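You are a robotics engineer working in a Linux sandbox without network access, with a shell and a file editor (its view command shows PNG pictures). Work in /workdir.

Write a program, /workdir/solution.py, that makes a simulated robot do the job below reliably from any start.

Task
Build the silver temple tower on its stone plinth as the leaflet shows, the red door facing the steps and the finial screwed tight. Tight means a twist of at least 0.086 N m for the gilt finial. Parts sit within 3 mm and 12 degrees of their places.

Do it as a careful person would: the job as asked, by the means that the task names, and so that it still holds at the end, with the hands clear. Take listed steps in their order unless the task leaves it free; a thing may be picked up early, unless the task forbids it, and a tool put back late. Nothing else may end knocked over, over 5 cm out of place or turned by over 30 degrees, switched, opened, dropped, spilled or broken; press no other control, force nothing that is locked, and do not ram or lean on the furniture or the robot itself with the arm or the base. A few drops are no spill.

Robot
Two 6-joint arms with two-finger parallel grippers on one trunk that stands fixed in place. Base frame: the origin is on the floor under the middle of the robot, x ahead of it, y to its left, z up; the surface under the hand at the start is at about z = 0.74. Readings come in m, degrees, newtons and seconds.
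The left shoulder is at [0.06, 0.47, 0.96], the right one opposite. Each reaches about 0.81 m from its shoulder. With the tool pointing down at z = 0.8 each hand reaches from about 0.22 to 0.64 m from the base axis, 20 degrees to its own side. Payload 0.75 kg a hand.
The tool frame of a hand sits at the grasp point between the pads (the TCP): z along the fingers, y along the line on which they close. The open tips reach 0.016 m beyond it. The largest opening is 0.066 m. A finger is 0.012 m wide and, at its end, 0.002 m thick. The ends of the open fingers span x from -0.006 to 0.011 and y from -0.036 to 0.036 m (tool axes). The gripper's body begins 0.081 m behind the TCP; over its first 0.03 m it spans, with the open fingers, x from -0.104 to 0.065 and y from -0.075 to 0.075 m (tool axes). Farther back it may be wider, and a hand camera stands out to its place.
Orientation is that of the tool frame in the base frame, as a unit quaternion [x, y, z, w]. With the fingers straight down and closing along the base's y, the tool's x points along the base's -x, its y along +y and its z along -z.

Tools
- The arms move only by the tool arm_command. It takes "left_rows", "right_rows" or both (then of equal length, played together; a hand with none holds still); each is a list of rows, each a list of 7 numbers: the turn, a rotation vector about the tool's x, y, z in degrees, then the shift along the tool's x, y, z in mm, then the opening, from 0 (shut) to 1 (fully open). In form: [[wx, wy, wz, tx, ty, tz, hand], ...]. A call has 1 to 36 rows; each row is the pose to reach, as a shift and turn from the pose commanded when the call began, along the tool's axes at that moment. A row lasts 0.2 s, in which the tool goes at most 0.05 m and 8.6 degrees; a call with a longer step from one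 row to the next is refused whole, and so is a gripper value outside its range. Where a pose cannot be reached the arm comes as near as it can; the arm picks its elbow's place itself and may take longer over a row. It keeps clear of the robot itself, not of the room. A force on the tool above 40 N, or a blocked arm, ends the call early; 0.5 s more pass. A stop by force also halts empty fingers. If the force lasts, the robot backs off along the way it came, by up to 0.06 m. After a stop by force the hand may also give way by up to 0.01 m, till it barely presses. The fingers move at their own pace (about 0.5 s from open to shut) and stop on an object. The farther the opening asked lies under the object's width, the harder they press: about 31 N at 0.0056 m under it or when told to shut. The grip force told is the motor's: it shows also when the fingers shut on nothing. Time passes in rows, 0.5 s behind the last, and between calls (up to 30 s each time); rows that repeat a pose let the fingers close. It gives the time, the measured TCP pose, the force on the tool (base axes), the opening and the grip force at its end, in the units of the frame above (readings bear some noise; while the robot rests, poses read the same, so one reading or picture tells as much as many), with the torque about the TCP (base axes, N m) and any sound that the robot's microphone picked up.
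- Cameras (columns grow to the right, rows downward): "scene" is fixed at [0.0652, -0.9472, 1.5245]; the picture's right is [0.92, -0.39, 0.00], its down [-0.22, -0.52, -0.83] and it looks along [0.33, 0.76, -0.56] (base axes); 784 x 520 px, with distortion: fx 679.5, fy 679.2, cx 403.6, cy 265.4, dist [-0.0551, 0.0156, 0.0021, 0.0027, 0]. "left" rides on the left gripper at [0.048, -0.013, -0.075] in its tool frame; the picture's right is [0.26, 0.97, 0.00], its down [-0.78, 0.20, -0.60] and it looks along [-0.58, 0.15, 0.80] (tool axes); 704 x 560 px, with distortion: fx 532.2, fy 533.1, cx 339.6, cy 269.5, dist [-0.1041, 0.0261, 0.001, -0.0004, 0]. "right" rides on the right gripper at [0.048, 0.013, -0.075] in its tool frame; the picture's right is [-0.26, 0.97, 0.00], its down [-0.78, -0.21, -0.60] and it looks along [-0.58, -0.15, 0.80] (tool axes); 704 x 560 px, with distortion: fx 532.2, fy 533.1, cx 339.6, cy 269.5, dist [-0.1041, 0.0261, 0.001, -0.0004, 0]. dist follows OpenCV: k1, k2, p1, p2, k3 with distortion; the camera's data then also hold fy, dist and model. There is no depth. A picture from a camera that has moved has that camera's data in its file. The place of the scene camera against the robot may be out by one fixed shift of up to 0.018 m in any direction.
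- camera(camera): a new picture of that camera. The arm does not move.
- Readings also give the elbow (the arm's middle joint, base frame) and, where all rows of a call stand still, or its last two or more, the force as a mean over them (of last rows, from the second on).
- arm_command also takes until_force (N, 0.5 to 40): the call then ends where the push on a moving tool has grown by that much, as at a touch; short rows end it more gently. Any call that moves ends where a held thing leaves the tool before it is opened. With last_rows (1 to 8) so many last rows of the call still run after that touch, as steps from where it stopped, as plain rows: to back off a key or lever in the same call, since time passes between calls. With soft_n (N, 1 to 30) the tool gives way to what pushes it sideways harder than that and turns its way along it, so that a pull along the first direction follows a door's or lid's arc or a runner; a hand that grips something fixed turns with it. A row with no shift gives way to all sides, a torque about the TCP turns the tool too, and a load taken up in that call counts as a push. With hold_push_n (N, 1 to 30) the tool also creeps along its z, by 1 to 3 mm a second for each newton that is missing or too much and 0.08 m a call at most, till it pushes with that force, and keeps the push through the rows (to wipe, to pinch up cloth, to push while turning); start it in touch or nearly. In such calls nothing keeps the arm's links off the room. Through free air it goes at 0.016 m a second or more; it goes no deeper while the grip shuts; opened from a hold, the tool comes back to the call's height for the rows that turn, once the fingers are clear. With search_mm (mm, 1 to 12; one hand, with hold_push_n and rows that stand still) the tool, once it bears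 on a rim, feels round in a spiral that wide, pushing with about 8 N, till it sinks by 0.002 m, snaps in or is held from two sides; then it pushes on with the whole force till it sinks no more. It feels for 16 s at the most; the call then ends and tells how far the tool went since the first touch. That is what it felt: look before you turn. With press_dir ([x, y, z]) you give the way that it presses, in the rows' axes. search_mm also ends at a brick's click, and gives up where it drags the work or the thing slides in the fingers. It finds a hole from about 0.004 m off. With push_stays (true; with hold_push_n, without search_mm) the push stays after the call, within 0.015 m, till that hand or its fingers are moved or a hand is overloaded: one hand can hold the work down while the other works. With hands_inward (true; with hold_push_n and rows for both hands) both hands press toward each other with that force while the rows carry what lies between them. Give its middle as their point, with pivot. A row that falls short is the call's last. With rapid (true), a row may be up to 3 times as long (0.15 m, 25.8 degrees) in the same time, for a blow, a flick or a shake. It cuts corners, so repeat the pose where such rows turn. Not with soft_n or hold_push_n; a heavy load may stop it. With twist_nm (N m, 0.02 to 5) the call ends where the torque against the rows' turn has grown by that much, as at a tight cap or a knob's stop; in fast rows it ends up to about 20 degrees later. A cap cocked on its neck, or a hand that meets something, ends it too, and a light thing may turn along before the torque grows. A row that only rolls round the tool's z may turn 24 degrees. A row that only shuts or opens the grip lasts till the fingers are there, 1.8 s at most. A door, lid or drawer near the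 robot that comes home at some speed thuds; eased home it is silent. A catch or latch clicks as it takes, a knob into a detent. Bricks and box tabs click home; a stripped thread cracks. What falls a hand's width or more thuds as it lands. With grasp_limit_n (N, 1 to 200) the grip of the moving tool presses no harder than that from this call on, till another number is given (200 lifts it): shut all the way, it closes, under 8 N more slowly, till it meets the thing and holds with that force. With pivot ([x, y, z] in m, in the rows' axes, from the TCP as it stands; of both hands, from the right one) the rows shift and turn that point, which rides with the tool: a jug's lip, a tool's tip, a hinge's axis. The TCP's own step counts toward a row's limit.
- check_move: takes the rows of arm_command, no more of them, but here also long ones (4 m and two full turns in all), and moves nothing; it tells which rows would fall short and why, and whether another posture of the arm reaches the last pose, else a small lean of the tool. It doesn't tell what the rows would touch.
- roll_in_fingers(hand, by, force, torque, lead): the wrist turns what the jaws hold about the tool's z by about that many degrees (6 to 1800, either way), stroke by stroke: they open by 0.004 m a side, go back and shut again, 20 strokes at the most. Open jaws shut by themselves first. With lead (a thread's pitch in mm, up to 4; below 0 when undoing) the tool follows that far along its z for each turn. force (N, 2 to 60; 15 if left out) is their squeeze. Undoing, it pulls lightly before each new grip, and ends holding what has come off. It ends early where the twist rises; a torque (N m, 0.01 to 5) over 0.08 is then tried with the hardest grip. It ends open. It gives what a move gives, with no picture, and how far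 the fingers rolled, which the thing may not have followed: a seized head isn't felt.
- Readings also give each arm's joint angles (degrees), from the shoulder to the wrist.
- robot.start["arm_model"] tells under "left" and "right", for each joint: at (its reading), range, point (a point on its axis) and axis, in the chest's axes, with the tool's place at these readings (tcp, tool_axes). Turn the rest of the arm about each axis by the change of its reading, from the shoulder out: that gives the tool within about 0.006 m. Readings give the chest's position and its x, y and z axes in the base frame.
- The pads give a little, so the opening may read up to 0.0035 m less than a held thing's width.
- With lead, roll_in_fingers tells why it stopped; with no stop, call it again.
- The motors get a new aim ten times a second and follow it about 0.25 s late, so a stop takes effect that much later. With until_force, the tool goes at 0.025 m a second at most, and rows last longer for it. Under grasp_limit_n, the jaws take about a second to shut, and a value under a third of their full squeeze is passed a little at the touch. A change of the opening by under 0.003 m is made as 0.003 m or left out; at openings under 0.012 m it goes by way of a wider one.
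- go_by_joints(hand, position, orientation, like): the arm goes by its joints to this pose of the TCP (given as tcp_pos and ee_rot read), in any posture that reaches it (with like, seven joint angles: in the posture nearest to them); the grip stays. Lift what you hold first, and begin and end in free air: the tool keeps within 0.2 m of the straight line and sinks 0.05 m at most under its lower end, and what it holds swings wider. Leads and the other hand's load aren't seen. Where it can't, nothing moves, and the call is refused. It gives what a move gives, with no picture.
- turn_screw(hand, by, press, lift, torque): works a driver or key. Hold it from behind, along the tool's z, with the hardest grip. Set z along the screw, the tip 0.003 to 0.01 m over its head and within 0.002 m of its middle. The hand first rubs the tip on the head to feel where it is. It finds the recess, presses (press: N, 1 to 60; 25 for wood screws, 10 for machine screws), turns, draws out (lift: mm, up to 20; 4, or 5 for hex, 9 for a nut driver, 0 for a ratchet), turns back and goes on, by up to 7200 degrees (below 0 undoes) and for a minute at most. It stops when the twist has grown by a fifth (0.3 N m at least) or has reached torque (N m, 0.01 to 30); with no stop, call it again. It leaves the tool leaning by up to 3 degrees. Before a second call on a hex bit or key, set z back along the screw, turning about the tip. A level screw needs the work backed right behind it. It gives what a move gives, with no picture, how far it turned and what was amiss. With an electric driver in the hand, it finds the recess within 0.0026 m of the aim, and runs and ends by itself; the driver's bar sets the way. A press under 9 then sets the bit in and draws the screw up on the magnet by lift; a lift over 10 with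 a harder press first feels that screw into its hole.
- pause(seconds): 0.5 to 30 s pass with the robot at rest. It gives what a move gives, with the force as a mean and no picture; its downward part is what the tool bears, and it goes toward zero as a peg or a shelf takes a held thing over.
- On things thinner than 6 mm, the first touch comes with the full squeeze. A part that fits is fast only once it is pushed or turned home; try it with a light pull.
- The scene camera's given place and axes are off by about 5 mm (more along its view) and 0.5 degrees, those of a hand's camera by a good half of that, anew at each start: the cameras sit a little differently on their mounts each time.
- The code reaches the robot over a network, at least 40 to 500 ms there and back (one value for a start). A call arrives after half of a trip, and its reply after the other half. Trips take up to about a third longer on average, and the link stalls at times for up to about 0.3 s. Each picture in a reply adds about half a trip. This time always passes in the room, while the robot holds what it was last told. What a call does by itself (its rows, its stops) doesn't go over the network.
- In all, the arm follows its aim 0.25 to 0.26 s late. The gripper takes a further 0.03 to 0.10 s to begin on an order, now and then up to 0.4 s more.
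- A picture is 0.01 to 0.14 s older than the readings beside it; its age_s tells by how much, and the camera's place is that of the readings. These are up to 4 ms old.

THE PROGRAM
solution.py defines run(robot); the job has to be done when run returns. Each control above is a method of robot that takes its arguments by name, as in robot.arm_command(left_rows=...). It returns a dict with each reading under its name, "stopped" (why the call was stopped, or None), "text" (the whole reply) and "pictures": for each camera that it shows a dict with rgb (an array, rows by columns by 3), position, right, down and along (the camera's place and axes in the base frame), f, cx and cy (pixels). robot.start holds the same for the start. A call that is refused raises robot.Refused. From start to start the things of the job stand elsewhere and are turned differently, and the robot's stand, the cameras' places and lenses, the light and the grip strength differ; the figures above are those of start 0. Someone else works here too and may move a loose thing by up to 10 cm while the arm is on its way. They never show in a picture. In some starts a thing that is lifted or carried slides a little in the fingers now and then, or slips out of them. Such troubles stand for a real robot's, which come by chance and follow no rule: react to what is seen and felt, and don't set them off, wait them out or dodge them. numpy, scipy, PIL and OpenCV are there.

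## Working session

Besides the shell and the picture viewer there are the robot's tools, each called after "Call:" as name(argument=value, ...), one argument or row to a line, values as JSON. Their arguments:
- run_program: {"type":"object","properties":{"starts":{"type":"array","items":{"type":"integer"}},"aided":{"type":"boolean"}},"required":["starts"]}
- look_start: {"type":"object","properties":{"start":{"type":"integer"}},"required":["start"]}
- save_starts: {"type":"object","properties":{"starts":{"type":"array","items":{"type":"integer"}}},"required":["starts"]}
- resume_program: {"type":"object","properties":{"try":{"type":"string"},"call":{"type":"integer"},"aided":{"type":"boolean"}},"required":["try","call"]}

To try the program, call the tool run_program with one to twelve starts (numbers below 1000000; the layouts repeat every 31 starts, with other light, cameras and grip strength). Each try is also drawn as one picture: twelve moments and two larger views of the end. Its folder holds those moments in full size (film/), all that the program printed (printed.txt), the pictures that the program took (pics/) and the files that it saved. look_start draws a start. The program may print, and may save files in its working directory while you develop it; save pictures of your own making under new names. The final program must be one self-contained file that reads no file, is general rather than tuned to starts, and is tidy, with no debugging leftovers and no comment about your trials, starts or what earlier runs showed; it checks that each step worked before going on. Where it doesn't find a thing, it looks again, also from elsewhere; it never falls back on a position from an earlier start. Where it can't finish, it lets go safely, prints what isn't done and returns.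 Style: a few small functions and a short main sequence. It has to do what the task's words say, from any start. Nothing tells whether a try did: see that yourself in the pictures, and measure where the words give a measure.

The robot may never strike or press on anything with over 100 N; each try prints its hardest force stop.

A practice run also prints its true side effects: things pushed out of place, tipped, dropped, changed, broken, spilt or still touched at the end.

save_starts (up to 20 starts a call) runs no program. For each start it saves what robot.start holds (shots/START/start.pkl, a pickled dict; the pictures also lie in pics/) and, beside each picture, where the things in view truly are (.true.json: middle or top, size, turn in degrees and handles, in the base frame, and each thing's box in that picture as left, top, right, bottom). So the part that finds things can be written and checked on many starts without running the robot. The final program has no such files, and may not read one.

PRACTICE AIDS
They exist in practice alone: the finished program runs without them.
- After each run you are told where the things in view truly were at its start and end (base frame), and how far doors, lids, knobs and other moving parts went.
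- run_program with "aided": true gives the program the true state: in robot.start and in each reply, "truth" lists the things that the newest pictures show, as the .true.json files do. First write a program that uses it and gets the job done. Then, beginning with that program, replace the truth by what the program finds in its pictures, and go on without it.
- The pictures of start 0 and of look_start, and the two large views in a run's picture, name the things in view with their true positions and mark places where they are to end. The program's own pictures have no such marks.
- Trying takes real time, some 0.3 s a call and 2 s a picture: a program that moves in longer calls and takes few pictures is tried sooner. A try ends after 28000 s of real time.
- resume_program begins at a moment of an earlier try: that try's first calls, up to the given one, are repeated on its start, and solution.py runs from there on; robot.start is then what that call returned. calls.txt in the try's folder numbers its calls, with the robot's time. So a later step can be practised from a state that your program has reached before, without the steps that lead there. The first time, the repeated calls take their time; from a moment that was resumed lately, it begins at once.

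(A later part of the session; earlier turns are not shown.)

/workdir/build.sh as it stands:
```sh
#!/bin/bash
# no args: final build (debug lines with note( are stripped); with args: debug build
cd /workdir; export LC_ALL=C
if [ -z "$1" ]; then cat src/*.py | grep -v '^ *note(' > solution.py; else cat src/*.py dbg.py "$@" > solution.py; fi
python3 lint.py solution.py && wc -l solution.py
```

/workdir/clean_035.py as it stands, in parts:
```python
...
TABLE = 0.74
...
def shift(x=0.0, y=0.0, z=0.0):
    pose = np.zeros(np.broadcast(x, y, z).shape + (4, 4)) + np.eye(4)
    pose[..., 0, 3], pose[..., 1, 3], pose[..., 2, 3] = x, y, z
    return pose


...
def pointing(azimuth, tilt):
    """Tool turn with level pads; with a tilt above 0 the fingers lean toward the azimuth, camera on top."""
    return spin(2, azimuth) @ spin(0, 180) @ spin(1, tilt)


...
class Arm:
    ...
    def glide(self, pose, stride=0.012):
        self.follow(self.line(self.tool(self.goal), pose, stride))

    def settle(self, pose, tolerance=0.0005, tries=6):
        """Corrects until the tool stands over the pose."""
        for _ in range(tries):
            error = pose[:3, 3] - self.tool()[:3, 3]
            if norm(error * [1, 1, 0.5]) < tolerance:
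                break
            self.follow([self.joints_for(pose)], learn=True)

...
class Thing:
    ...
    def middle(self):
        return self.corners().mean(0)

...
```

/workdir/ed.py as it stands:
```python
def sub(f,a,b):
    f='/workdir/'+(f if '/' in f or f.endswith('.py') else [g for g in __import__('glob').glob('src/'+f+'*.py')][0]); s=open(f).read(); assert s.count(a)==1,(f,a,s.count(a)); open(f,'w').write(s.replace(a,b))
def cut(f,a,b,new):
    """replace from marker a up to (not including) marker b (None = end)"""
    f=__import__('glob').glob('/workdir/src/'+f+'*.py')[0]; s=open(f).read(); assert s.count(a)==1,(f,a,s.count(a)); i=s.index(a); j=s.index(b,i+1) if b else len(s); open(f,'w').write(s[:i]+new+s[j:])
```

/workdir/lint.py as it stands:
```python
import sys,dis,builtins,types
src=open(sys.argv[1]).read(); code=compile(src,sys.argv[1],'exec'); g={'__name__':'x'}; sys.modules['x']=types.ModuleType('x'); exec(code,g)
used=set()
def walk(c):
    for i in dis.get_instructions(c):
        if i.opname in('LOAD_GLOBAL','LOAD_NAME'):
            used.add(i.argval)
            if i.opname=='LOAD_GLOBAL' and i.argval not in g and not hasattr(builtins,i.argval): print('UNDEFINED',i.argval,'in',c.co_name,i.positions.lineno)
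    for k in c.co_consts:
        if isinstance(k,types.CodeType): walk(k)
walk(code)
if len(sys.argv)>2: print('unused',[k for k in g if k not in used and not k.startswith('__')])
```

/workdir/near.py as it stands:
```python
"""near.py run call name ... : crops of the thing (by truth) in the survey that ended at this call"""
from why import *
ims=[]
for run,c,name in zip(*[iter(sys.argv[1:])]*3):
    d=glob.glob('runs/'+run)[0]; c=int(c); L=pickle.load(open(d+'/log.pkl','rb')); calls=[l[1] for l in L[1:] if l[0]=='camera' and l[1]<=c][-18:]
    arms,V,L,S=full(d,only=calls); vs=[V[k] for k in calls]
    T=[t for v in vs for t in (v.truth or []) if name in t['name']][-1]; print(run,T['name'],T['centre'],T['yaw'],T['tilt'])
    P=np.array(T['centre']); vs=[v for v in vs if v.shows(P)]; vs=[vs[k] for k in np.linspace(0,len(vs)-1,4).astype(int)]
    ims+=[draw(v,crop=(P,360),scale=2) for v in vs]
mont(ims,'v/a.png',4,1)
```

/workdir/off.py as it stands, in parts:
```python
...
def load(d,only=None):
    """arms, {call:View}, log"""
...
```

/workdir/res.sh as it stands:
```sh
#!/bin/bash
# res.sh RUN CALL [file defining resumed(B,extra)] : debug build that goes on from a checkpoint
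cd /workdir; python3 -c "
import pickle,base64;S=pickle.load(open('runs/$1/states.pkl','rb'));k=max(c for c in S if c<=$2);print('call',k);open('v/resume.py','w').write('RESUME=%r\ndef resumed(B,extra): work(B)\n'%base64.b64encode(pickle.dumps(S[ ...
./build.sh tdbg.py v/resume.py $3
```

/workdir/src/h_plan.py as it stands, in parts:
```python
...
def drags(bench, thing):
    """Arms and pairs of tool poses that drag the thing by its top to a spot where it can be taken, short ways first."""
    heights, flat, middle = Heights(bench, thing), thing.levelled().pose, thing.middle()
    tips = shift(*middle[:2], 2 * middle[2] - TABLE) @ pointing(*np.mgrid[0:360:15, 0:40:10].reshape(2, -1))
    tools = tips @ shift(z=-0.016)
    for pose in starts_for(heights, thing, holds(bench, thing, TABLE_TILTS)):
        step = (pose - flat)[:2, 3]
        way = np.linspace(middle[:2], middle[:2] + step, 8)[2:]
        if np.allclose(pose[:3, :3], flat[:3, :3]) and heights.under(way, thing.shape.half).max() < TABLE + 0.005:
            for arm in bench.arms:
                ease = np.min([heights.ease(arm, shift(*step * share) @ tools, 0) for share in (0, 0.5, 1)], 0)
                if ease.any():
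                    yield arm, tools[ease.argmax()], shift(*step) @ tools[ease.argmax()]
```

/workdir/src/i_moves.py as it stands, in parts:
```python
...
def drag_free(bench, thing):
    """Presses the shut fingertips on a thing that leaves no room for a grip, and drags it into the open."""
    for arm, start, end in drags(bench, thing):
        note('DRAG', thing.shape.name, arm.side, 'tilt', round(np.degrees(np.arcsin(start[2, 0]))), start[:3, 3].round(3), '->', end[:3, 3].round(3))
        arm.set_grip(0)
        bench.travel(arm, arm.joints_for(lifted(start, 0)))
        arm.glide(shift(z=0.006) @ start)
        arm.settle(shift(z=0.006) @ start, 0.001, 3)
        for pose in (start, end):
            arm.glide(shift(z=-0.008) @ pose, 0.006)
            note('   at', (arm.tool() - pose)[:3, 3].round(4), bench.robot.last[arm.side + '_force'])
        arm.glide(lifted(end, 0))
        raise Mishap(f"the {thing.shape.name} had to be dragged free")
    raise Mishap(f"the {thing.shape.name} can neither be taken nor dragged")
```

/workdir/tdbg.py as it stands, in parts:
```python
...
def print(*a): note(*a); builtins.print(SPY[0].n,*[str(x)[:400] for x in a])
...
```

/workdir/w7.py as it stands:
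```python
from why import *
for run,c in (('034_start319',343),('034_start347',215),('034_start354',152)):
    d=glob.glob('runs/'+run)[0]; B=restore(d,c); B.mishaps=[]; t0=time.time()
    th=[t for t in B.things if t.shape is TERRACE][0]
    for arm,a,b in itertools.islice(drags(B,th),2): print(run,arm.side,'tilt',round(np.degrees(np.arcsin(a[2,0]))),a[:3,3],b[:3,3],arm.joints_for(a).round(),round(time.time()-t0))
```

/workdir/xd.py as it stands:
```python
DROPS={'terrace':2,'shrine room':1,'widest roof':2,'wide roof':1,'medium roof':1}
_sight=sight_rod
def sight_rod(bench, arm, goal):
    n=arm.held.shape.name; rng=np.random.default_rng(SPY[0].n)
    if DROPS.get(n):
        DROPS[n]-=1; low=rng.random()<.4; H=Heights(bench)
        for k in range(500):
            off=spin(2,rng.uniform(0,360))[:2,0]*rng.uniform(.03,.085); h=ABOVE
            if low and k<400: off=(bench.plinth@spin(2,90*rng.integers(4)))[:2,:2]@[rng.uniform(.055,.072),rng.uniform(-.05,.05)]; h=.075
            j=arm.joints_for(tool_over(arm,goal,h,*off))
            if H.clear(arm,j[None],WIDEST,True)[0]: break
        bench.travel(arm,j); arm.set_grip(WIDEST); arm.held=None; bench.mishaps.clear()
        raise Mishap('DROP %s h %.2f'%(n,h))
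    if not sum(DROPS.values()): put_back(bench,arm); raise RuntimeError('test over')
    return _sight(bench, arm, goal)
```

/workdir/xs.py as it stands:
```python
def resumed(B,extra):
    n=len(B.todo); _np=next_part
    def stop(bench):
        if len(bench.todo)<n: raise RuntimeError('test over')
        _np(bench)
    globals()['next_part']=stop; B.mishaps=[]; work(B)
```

```bash
cd /workdir && python3 - <<'E'
import pickle
L=pickle.load(open('runs/036_start347/log.pkl','rb'))
for l in L[1:]:
    if l[1] in (61,63): print(l[1],{k:v for k,v in l[3].items() if k in('text','stopped')} if 'text' in l[3] else l[3].keys()); print(len(l))
E
cat dbg.py | head -30
```

```text
61 {'stopped': None, 'text': "time_s: 620.7\nleft_tcp_pos: [0.2293, 0.0095, 0.7684]\nleft_ee_rot: [0.712, -0.697, 0.061, 0.062]\nleft_force: [1.0, -4.6, 10.9]\nleft_wrist_torque: [0.31, 0.11, -0.07]\nleft_opening: 0.0\nleft_grasp_force: 22.0\nleft_joint angles: [68.3, 37.7, 0.0, 93.0, 5.8, 40.0, 155.3]\nleft_elbow: [0.145, 0.2561, 1.1611]\nleft hand out of reach, approached as far as the arm can: row 3 (row 3: the arm would meet the robot's body; short by 0.003 m and 0.0 degrees)\nright_tcp_pos: [0.3091, -0.4486, 1.1349]\nright_ee_rot: [-0.044, 0.976, 0.009, 0.215]\nright_force: [5.4, 0.6, 1.6]\nright_wrist_torque: [-0.05, -0.17, 0.01]\nright_opening: 0.066\nright_grasp_force: 0.0\nright_joint angles: [4.9, -35.1, 0.0, 110.3, 0.0, 80.1, -0.2]\nright_elbow: [-0.0631, -0.481, 1.24]\nleft joints allow a turn about the tool's z of: [0.0, -20.0]\nchest position: [-0.0001, -0.0, 0.96]\nchest axes: [[1.0, 0.0, 0.0001], [0.0, 1.0, -0.0001], [-0.0001, 0.0001, 1.0]]"}
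5
63 {'stopped': None, 'text': "time_s: 622.9\nleft_tcp_pos: [0.2326, -0.0024, 0.7685]\nleft_ee_rot: [0.711, -0.698, 0.062, 0.067]\nleft_force: [-7.8, 18.2, 10.5]\nleft_wrist_torque: [-0.32, -0.16, -0.03]\nleft_opening: 0.0\nleft_grasp_force: 21.2\nleft_joint angles: [68.3, 39.4, 0.0, 89.7, 6.2, 41.4, 154.9]\nleft_elbow: [0.1469, 0.25, 1.154]\nleft hand out of reach, approached as far as the arm can: row 3 (row 3: the arm would meet the robot's body; short by 0.006 m and 0.0 degrees)\nright_tcp_pos: [0.309, -0.4485, 1.1351]\nright_ee_rot: [-0.044, 0.976, 0.009, 0.215]\nright_force: [4.3, 0.3, 1.5]\nright_wrist_torque: [-0.06, -0.13, 0.02]\nright_opening: 0.066\nright_grasp_force: 0.0\nright_joint angles: [4.9, -35.1, 0.0, 110.3, 0.0, 80.1, -0.2]\nright_elbow: [-0.0631, -0.481, 1.24]\nleft joints allow a turn about the tool's z of: [0.0, -20.0]\nchest position: [-0.0001, -0.0, 0.96]\nchest axes: [[1.0, 0.0, 0.0001], [0.0, 1.0, -0.0001], [-0.0001, 0.0001, 1.0]]"}
5

# ======== debug layer ========
import pickle, time, traceback
np.set_printoptions(precision=4, suppress=True, linewidth=170)
LOG=[]; TAG=['']
class Spy:
    def __init__(s,r): s.r=r; s.start=r.start; s.Refused=r.Refused; s.n=0; s.truth=r.start.get('truth'); LOG.append(('start',{k:v for k,v in r.start.items() if k!='pictures'},{c:{k:v for k,v in p.items() if k!='rgb'} for c,p in (r.start.get("pictures") or {}).items()}))
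    def __getattr__(s,name):
        def f(**kw):
            rep=getattr(s.r,name)(**kw); s.n+=1; s.last=rep
            if rep.get('truth'): s.truth=rep['truth']
            if rep.get('stopped'): print('  [call %d %s stopped: %s]'%(s.n,name,rep['stopped']))
            LOG.append((name,s.n,kw,{k:v for k,v in rep.items() if k!='pictures'},{c:{k:v for k,v in p.items() if k!='rgb'} for c,p in (rep.get('pictures') or {}).items()}))
            return rep
        return f
def dump(): pickle.dump(LOG,open('log.pkl','wb'))
```

```bash
cd /workdir && python3 - <<'E'
from ed import *
sub('h_',"""    tips = shift(*middle[:2], 2 * middle[2] - TABLE) @ pointing(*np.mgrid[0:360:15, 0:40:10].reshape(2, -1))
    tools = tips @ shift(z=-0.016)
""","""    pressed = shift(*middle[:2], 2 * middle[2] - TABLE - 0.008)
    tools = pressed @ pointing(*np.mgrid[0:360:15, 0:40:10].reshape(2, -1)) @ shift(z=-0.016)
""")
sub('i_',"""        arm.glide(shift(z=0.006) @ start)
        arm.settle(shift(z=0.006) @ start, 0.001, 3)
        for pose in (start, end):
            arm.glide(shift(z=-0.008) @ pose, 0.006)
""","""        arm.glide(shift(z=0.014) @ start)
        arm.settle(shift(z=0.014) @ start, 0.001, 3)
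        for pose in (start, end):
            arm.glide(pose, 0.006)
""")
E
python3 w7.py; ./res.sh 034_start354 151 xs.py; grep -n "^151 " runs/034_start354/calls.txt
```

```text
034_start319 left tilt 10 [0.2184 0.118  0.7708] [0.2721 0.3286 0.7708] [ 61.  29. 110.  13.  45.  71.] 1
034_start319 left tilt 0 [0.2157 0.1173 0.7711] [0.2944 0.3279 0.7711] [  66.   28.  112.   -1.   42. -108.] 1
034_start347 right tilt 0 [0.2293 0.0054 0.762 ] [ 0.27  -0.095  0.762] [  71.   45.   79.   -2.   56. -110.] 0
034_start347 right tilt 0 [0.2293 0.0054 0.762 ] [ 0.27  -0.12   0.762] [  71.   45.   79.   -2.   56. -110.] 0
034_start354 left tilt 30 [0.5845 0.1381 0.7599] [0.5929 0.3127 0.7599] [ 23.  57.  60.  36.  50. 107.] 0
034_start354 left tilt 30 [0.5845 0.1381 0.7599] [0.5929 0.3377 0.7599] [ 23.  57.  60.  36.  50. 107.] 1
call 151
1630 solution.py
151:151 306.9 s camera
```

Call:
resume_program(
  try="034_start354",
  call=151,
  aided=true,
)

```text
start 354: the program ran to its end; ended at 940 s after 303 calls; force stops 0; side effects: none; picture: runs/037_start354/film.png
truly, at the start (base frame, m): stone plinth middle [0.473, 0.105, 0.851], turned -7.0 degrees; silver terrace middle [0.454, -0.1, 0.747], turned 85.0 degrees; silver shrine room middle [0.255, 0.213, 0.755], turned -23.0 degrees; widest silver roof middle [0.484, 0.299, 0.748], turned 132.0 degrees; gilt spacer middle [0.24, 0.382, 0.745], turned -45.0 degrees; wide silver roof middle [0.232, -0.194, 0.748], turned -84.0 degrees; gilt spacer middle [0.604, 0.406, 0.745], turned -33.0 degrees; medium silver roof middle [0.355, 0.142, 0.748], turned 92.0 degrees; gilt spacer middle [0.249, -0.089, 0.745], turned 111.0 degrees; narrow silver roof middle [0.307, -0.166, 0.748],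 turned -114.0 degrees; gilt spacer middle [0.345, 0.029, 0.745], turned 71.0 degrees; narrowest silver roof middle [0.356, -0.034, 0.748], turned 43.0 degrees; silver crown block middle [0.572, -0.04, 0.745], turned -82.0 degrees; gilt finial middle [0.272, -0.032, 0.749], turned 63.0 degrees; red polish stick middle [0.259, -0.32, 0.767], turned -100.0 degrees; yellow calico mop middle [0.325, -0.305, 0.748], turned -90.0 degrees
truly, at the end (base frame, m): stone plinth middle [0.46, 0.143, 0.851], turned -7.0 degrees; silver terrace middle [0.461, 0.152, 0.775], turned -97.0 degrees; silver shrine room middle [0.255, 0.213, 0.755], turned -23.0 degrees; widest silver roof middle [0.484, 0.299, 0.748], turned 132.0 degrees; gilt spacer middle [0.24, 0.382, 0.745], turned -45.0 degrees; wide silver roof middle [0.232, -0.194, 0.748], turned -84.0 degrees; gilt spacer middle [0.604, 0.406, 0.745], turned -33.0 degrees; medium silver roof middle [0.355, 0.142, 0.748], turned 92.0 degrees; gilt spacer middle [0.249, -0.089, 0.745], turned 111.0 degrees; narrow silver roof middle [0.307, -0.166, 0.748], turned -114.0 degrees; gilt spacer middle [0.345, 0.029, 0.745], turned 71.0 degrees; narrowest silver roof middle [0.356, -0.034, 0.748], turned 43.0 degrees; silver crown block middle [0.572, -0.04, 0.745], turned -82.0 degrees; gilt finial middle [0.272, -0.032, 0.749], turned 63.0 degrees; tan polish stick middle [0.259, -0.448, 0.767], turned -86.0 degrees; green polish stick middle [0.259, -0.512, 0.767], turned -79.0 degrees
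64 Trying again, as the terrace had to be dragged free.
302 CRASH Traceback (most recent call last):
  File "solution.py", line 1614, in advance
    def advance(B): checkpoint(B); _advance(B)
                                   ~~~~~~~~^^^
  File "solution.py", line 1538, in advance
    next_part(bench)
    ~~~~~~~~~^^^^^^^
  File "solution.py", line 1628, in stop
    if len(bench.todo)<n: raise RuntimeError('test over')
                          ^^^^^^^^^^^^^^^^
```

```bash
cd /workdir && grep -E "DRAG|   at |MOVE|found|part terrace|Trying" runs/037_start354/notes.txt | cut -c1-150 | head -30; ./res.sh 034_start319 342 xs.py; grep -n "^34[0-4] " runs/034_start319/calls.txt
```

```text
  52 part terrace [0.587 0.13 ] True 10 dz -1.2 q 1.06
  52 found 13 of 13 plinth [0.467 0.148] -8
  52 DRAG terrace left tilt 30 [0.584 0.138 0.76 ] -> [0.593 0.288 0.76 ]
  61    at [ 0.0013 -0.0011  0.0052] [-7.9, 4.1, 6.5]
  63    at [ 0.0032 -0.0005  0.0052] [13.3, -2.7, -5.8]
  64 Trying again, as the terrace had to be dragged free.
 114 part terrace [0.596 0.28 ] True 6 dz -1.1 q 1.28
 114 found 13 of 13 plinth [0.467 0.148] -8
 114 MOVE terrace left tilt 15 0 [0.596 0.28  0.747] -> [0.57  0.355 0.754]
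 182 part terrace [0.57  0.357] True 5 dz -0.8 q 1.23
 182 found 13 of 13 plinth [0.467 0.148] -8
 182 MOVE terrace left tilt 45 0 [0.57  0.357 0.747] -> [0.573 0.324 0.784]
 249 part terrace [0.565 0.34 ] False 5 dz 0.1 q 1.29
 249 found 13 of 13 plinth [0.467 0.148] -8
 249 MOVE terrace left tilt 33 0 [0.565 0.34  0.747] -> [0.467 0.148 0.768]
call 342
1630 solution.py
340:340 790.7 s camera
341:341 793.8 s arm_command
342:342 793.9 s camera
343:343 824.9 s go_by_joints
344:344 826.1 s arm_command
```

Call:
resume_program(
  try="034_start319",
  call=342,
  aided=true,
)

```text
start 319: the program ran to its end; ended at 1475 s after 292 calls; force stops 0; side effects: none; picture: runs/038_start319/film.png
truly, at the start (base frame, m): stone plinth middle [0.352, 0.172, 0.851], turned 75.0 degrees; silver terrace middle [0.439, 0.043, 0.747], turned -99.0 degrees; silver shrine room middle [0.467, 0.198, 0.755], turned 5.0 degrees; widest silver roof middle [0.291, 0.3, 0.748], turned 28.0 degrees; gilt spacer middle [0.463, 0.123, 0.745], turned 157.0 degrees; wide silver roof middle [0.204, -0.114, 0.748], turned -4.0 degrees; gilt spacer middle [0.52, 0.03, 0.745], turned -87.0 degrees; medium silver roof middle [0.219, 0.084, 0.748], turned -6.0 degrees; gilt spacer middle [0.492, -0.089, 0.745], turned -125.0 degrees; narrow silver roof middle [0.257, -0.223, 0.748], turned -70.0 degrees; gilt spacer middle [0.296, 0.001, 0.745], turned 93.0 degrees; narrowest silver roof middle [0.371, -0.001, 0.748], turned 160.0 degrees; silver crown block middle [0.33, -0.083, 0.745], turned 104.0 degrees; gilt finial middle [0.217, 0.019, 0.749], turned 107.0 degrees; yellow calico mop middle [0.275, -0.355, 0.748], turned -90.0 degrees; red polish stick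 middle [0.209, -0.37, 0.767], turned -100.0 degrees
truly, at the end (base frame, m): 
63 Trying again, as the terrace had to be dragged free.
127 Trying again, as the terrace had to be dragged free.
291 CRASH Traceback (most recent call last):
  File "solution.py", line 1614, in advance
    def advance(B): checkpoint(B); _advance(B)
                                   ~~~~~~~~^^^
  File "solution.py", line 1538, in advance
    next_part(bench)
    ~~~~~~~~~^^^^^^^
  File "solution.py", line 1628, in stop
    if len(bench.todo)<n: raise RuntimeError('test over')
                          ^^^^^^^^^^^^^^^^
```

```bash
cd /workdir && grep -E "DRAG|   at |MOVE|found|part terrace|perched|Trying|sits" runs/038_start319/notes.txt | cut -c1-150 | head -30; ./build.sh
```

```text
  52 sits terrace [ 0.2 -2.2 -1.8  0.   0.   0.2] -0.54
  52 perched terrace [0.217 0.119 0.758] 6 False tilt 20.0 1.15 True
  52 perched terrace [0.217 0.119 0.758] 6 True tilt 160.0 1.15 True
  52 perched terrace [0.31  0.496 0.763] 3 False tilt 62.0 0.42 True
  52 perched terrace [0.31  0.496 0.763] 3 True tilt 118.0 0.42 True
  52 perched spacer [0.31  0.496 0.763] 3 False tilt 21.0 1.12 True
  52 perched spacer [0.31  0.496 0.763] 3 True tilt 159.0 1.12 True
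  52 found 13 of 13 plinth [0.345 0.204] 74
  52 DRAG terrace left tilt 0 [0.216 0.117 0.771] -> [0.269 0.328 0.771]
  60    at [ 0.0004 -0.0008  0.0034] [0.8, -2.6, 12.6]
  62    at [ 0.0032 -0.0007  0.0012] [8.0, -7.1, -6.9]
  63 Trying again, as the terrace had to be dragged free.
 115 sits terrace [-0.5 -2.2 -1.6  0.   0.  -0.1] -0.57
 115 perched terrace [0.222 0.131 0.756] 5 False tilt 3.0 1.28 True
 115 perched terrace [0.222 0.131 0.756] 5 True tilt 177.0 1.28 True
 115 perched terrace [0.31  0.496 0.762] 3 False tilt 63.0 0.39 True
 115 perched terrace [0.31  0.496 0.762] 3 True tilt 117.0 0.4 True
 115 perched spacer [0.31  0.496 0.762] 3 False tilt 14.0 1.15 True
 115 perched spacer [0.31  0.496 0.762] 3 True tilt 166.0 1.15 True
 115 found 13 of 13 plinth [0.345 0.205] 75
 115 DRAG terrace left tilt 0 [0.221 0.13  0.765] -> [0.295 0.105 0.765]
 125    at [ 0.0013 -0.0031  0.0087] [0.7, 1.1, 20.7]
 126    at [-0.0011 -0.0056  0.0089] [-11.1, 11.8, 11.9]
 127 Trying again, as the terrace had to be dragged free.
 179 sits terrace [-0.3 -2.3 -1.9  0.   0.   0.1] -0.55
 179 perched terrace [0.297 0.002 0.764] 12 False tilt 1.0 1.61 True
 179 perched terrace [0.297 0.002 0.764] 12 True tilt 179.0 1.61 True
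 179 perched terrace [0.31  0.497 0.762] 3 False tilt 62.0 0.4 True
 179 perched terrace [0.31  0.497 0.762] 3 True tilt 118.0 0.4 True
 179 perched spacer [0.31  0.497 0.762] 3 False tilt 20.0 1.12 True
1554 solution.py
```

```bash
cd /workdir && grep -E "^ *(52|179) part|MOVE|sits|found|^ *179 perched" runs/038_start319/notes.txt | cut -c1-130 | tail -42; grep -E "found|perched spacer" runs/034_start319/notes.txt | cut -c1-100 | head -12;  python3 - <<'E'
import pickle
L=pickle.load(open('/workdir/runs/038_start319/log.pkl','rb'))
for lo,hi in((0,52),(127,179),(240,292)):
    T={}
    for l in L[1:]:
        if l[0]=='camera' and lo<l[1]<=hi:
            for t in l[3].get('truth') or []:
                if any(k in t['name'] for k in('terrace','widest','medium')): T[t['name']]=(t['centre'],t['tilt'])
    print(hi,T)
E
```

```text
  52 part shrine room [0.47  0.199] False 10 dz -0.0 q 1.58
  52 part widest roof [0.296 0.002] True 12 dz 6.7 q 0.8
  52 part spacer [ 0.495 -0.088] False 12 dz -0.1 q 1.54
  52 part wide roof [ 0.206 -0.114] False 6 dz 0.2 q 1.05
  52 part spacer [0.466 0.124] False 12 dz 0.1 q 1.45
  52 part medium roof [0.221 0.078] False 9 dz -0.1 q 0.98
  52 part spacer [0.523 0.03 ] False 11 dz -0.0 q 1.42
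  52 part narrow roof [ 0.26  -0.223] False 6 dz -0.1 q 1.09
  52 part narrowest roof [ 0.377 -0.004] False 12 dz -0.2 q 1.12
  52 part crown block [ 0.333 -0.082] False 12 dz -0.2 q 1.3
  52 sits terrace [ 0.2 -2.2 -1.8  0.   0.   0.2] -0.54
  52 found 13 of 13 plinth [0.345 0.204] 74
 115 sits terrace [-0.5 -2.2 -1.6  0.   0.  -0.1] -0.57
 115 found 13 of 13 plinth [0.345 0.205] 75
 179 part shrine room [0.47  0.199] False 10 dz -0.1 q 1.57
 179 part widest roof [0.295 0.104] True 10 dz -1.4 q 1.69
 179 part wide roof [ 0.206 -0.114] False 5 dz -0.1 q 1.08
 179 part spacer [0.523 0.031] False 11 dz 0.0 q 1.43
 179 part medium roof [0.221 0.063] False 10 dz -0.2 q 1.14
 179 part spacer [ 0.495 -0.088] False 12 dz 0.2 q 1.55
 179 part narrow roof [ 0.259 -0.223] False 7 dz 0.2 q 1.12
 179 part spacer [0.466 0.124] False 12 dz 0.1 q 1.46
 179 part narrowest roof [ 0.377 -0.004] False 12 dz -0.2 q 1.12
 179 part crown block [ 0.333 -0.082] False 12 dz 0.1 q 1.3
 179 sits terrace [-0.3 -2.3 -1.9  0.   0.   0.1] -0.55
 179 perched terrace [0.297 0.002 0.764] 12 False tilt 1.0 1.61 True
 179 perched terrace [0.297 0.002 0.764] 12 True tilt 179.0 1.61 True
 179 perched terrace [0.31  0.497 0.762] 3 False tilt 62.0 0.4 True
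 179 perched terrace [0.31  0.497 0.762] 3 True tilt 118.0 0.4 True
 179 perched spacer [0.31  0.497 0.762] 3 False tilt 20.0 1.12 True
 179 perched spacer [0.31  0.497 0.762] 3 True tilt 160.0 1.12 True
 179 found 13 of 13 plinth [0.345 0.205] 74
 179 MOVE terrace right tilt 51 0 [0.297 0.002 0.758] -> [ 0.268 -0.038  0.783]
 248 found 13 of 13 plinth [0.345 0.205] 74
 248 MOVE terrace left tilt 33 0 [ 0.272 -0.045  0.747] -> [0.345 0.205 0.768]
 291 sits terrace [0.5 0.2 0.3 0.  0.  0.2] 1.58
  44 found 13 of 13 plinth [0.346 0.176] 75
 148 perched spacer [ 0.278 -0.355  0.756] 4 False tilt 18.0 0.49 True
 148 perched spacer [ 0.278 -0.355  0.756] 4 True tilt 162.0 0.49 True
 148 perched spacer [ 0.278 -0.425  0.755] 4 False tilt 20.0 0.46 True
 148 perched spacer [ 0.278 -0.425  0.755] 4 True tilt 160.0 0.46 True
 148 perched spacer [ 0.278 -0.495  0.756] 3 False tilt 27.0 0.67 True
 148 perched spacer [ 0.278 -0.495  0.756] 3 True tilt 153.0 0.67 True
 148 perched spacer [0.31  0.496 0.763] 3 False tilt 14.0 1.18 True
 148 perched spacer [0.31  0.496 0.763] 3 True tilt 166.0 1.18 True
 148 found 13 of 13 plinth [0.345 0.204] 74
 211 perched spacer [ 0.296 -0.002  0.751] 8 False tilt 64.0 0.67 True
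 211 perched spacer [ 0.296 -0.002  0.751] 8 True tilt 116.0 0.67 True
52 {'silver terrace': ([0.294, 0.002, 0.758], 180), 'widest silver roof': ([0.213, 0.116, 0.752], 162), 'medium silver roof': ([0.219, 0.078, 0.748], 0)}
179 {}
292 {}
```

View /workdir/runs/038_start319/film.png

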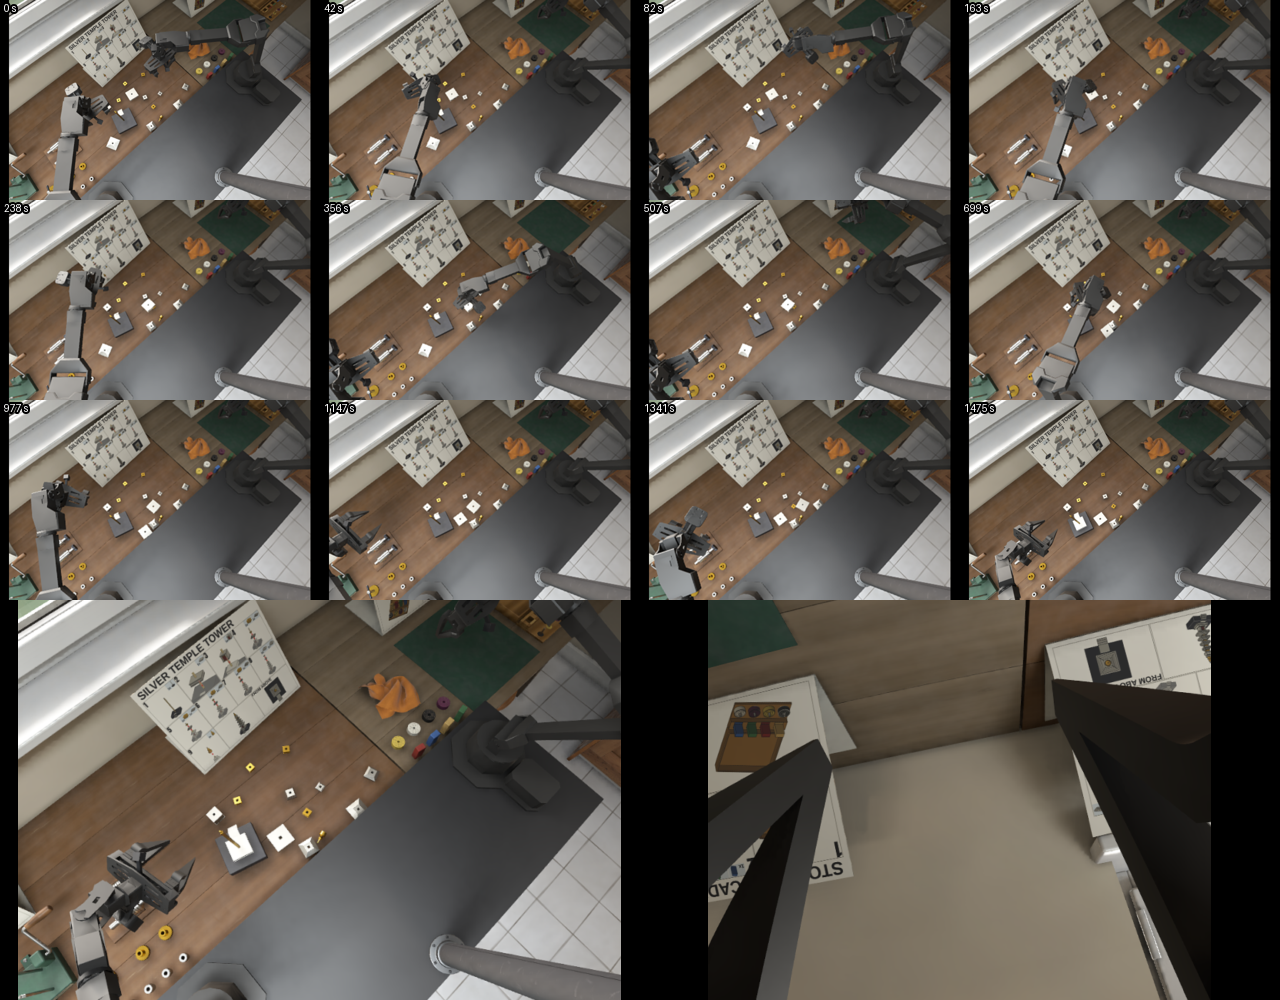

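```bash
cd /workdir && sed -i "s/^DROPS=.*/DROPS={'terrace':0,'shrine room':2,'widest roof':1,'spacer':1}/" xd.py && rm -rf src_039 && cp -r src src_039 && ./build.sh tdbg.py xd.py; df -h /workdir | tail -1
```

```text
UNDEFINED resumed in run 1619
1637 solution.py
/dev/vda        252G   14G   69G  17% /
```

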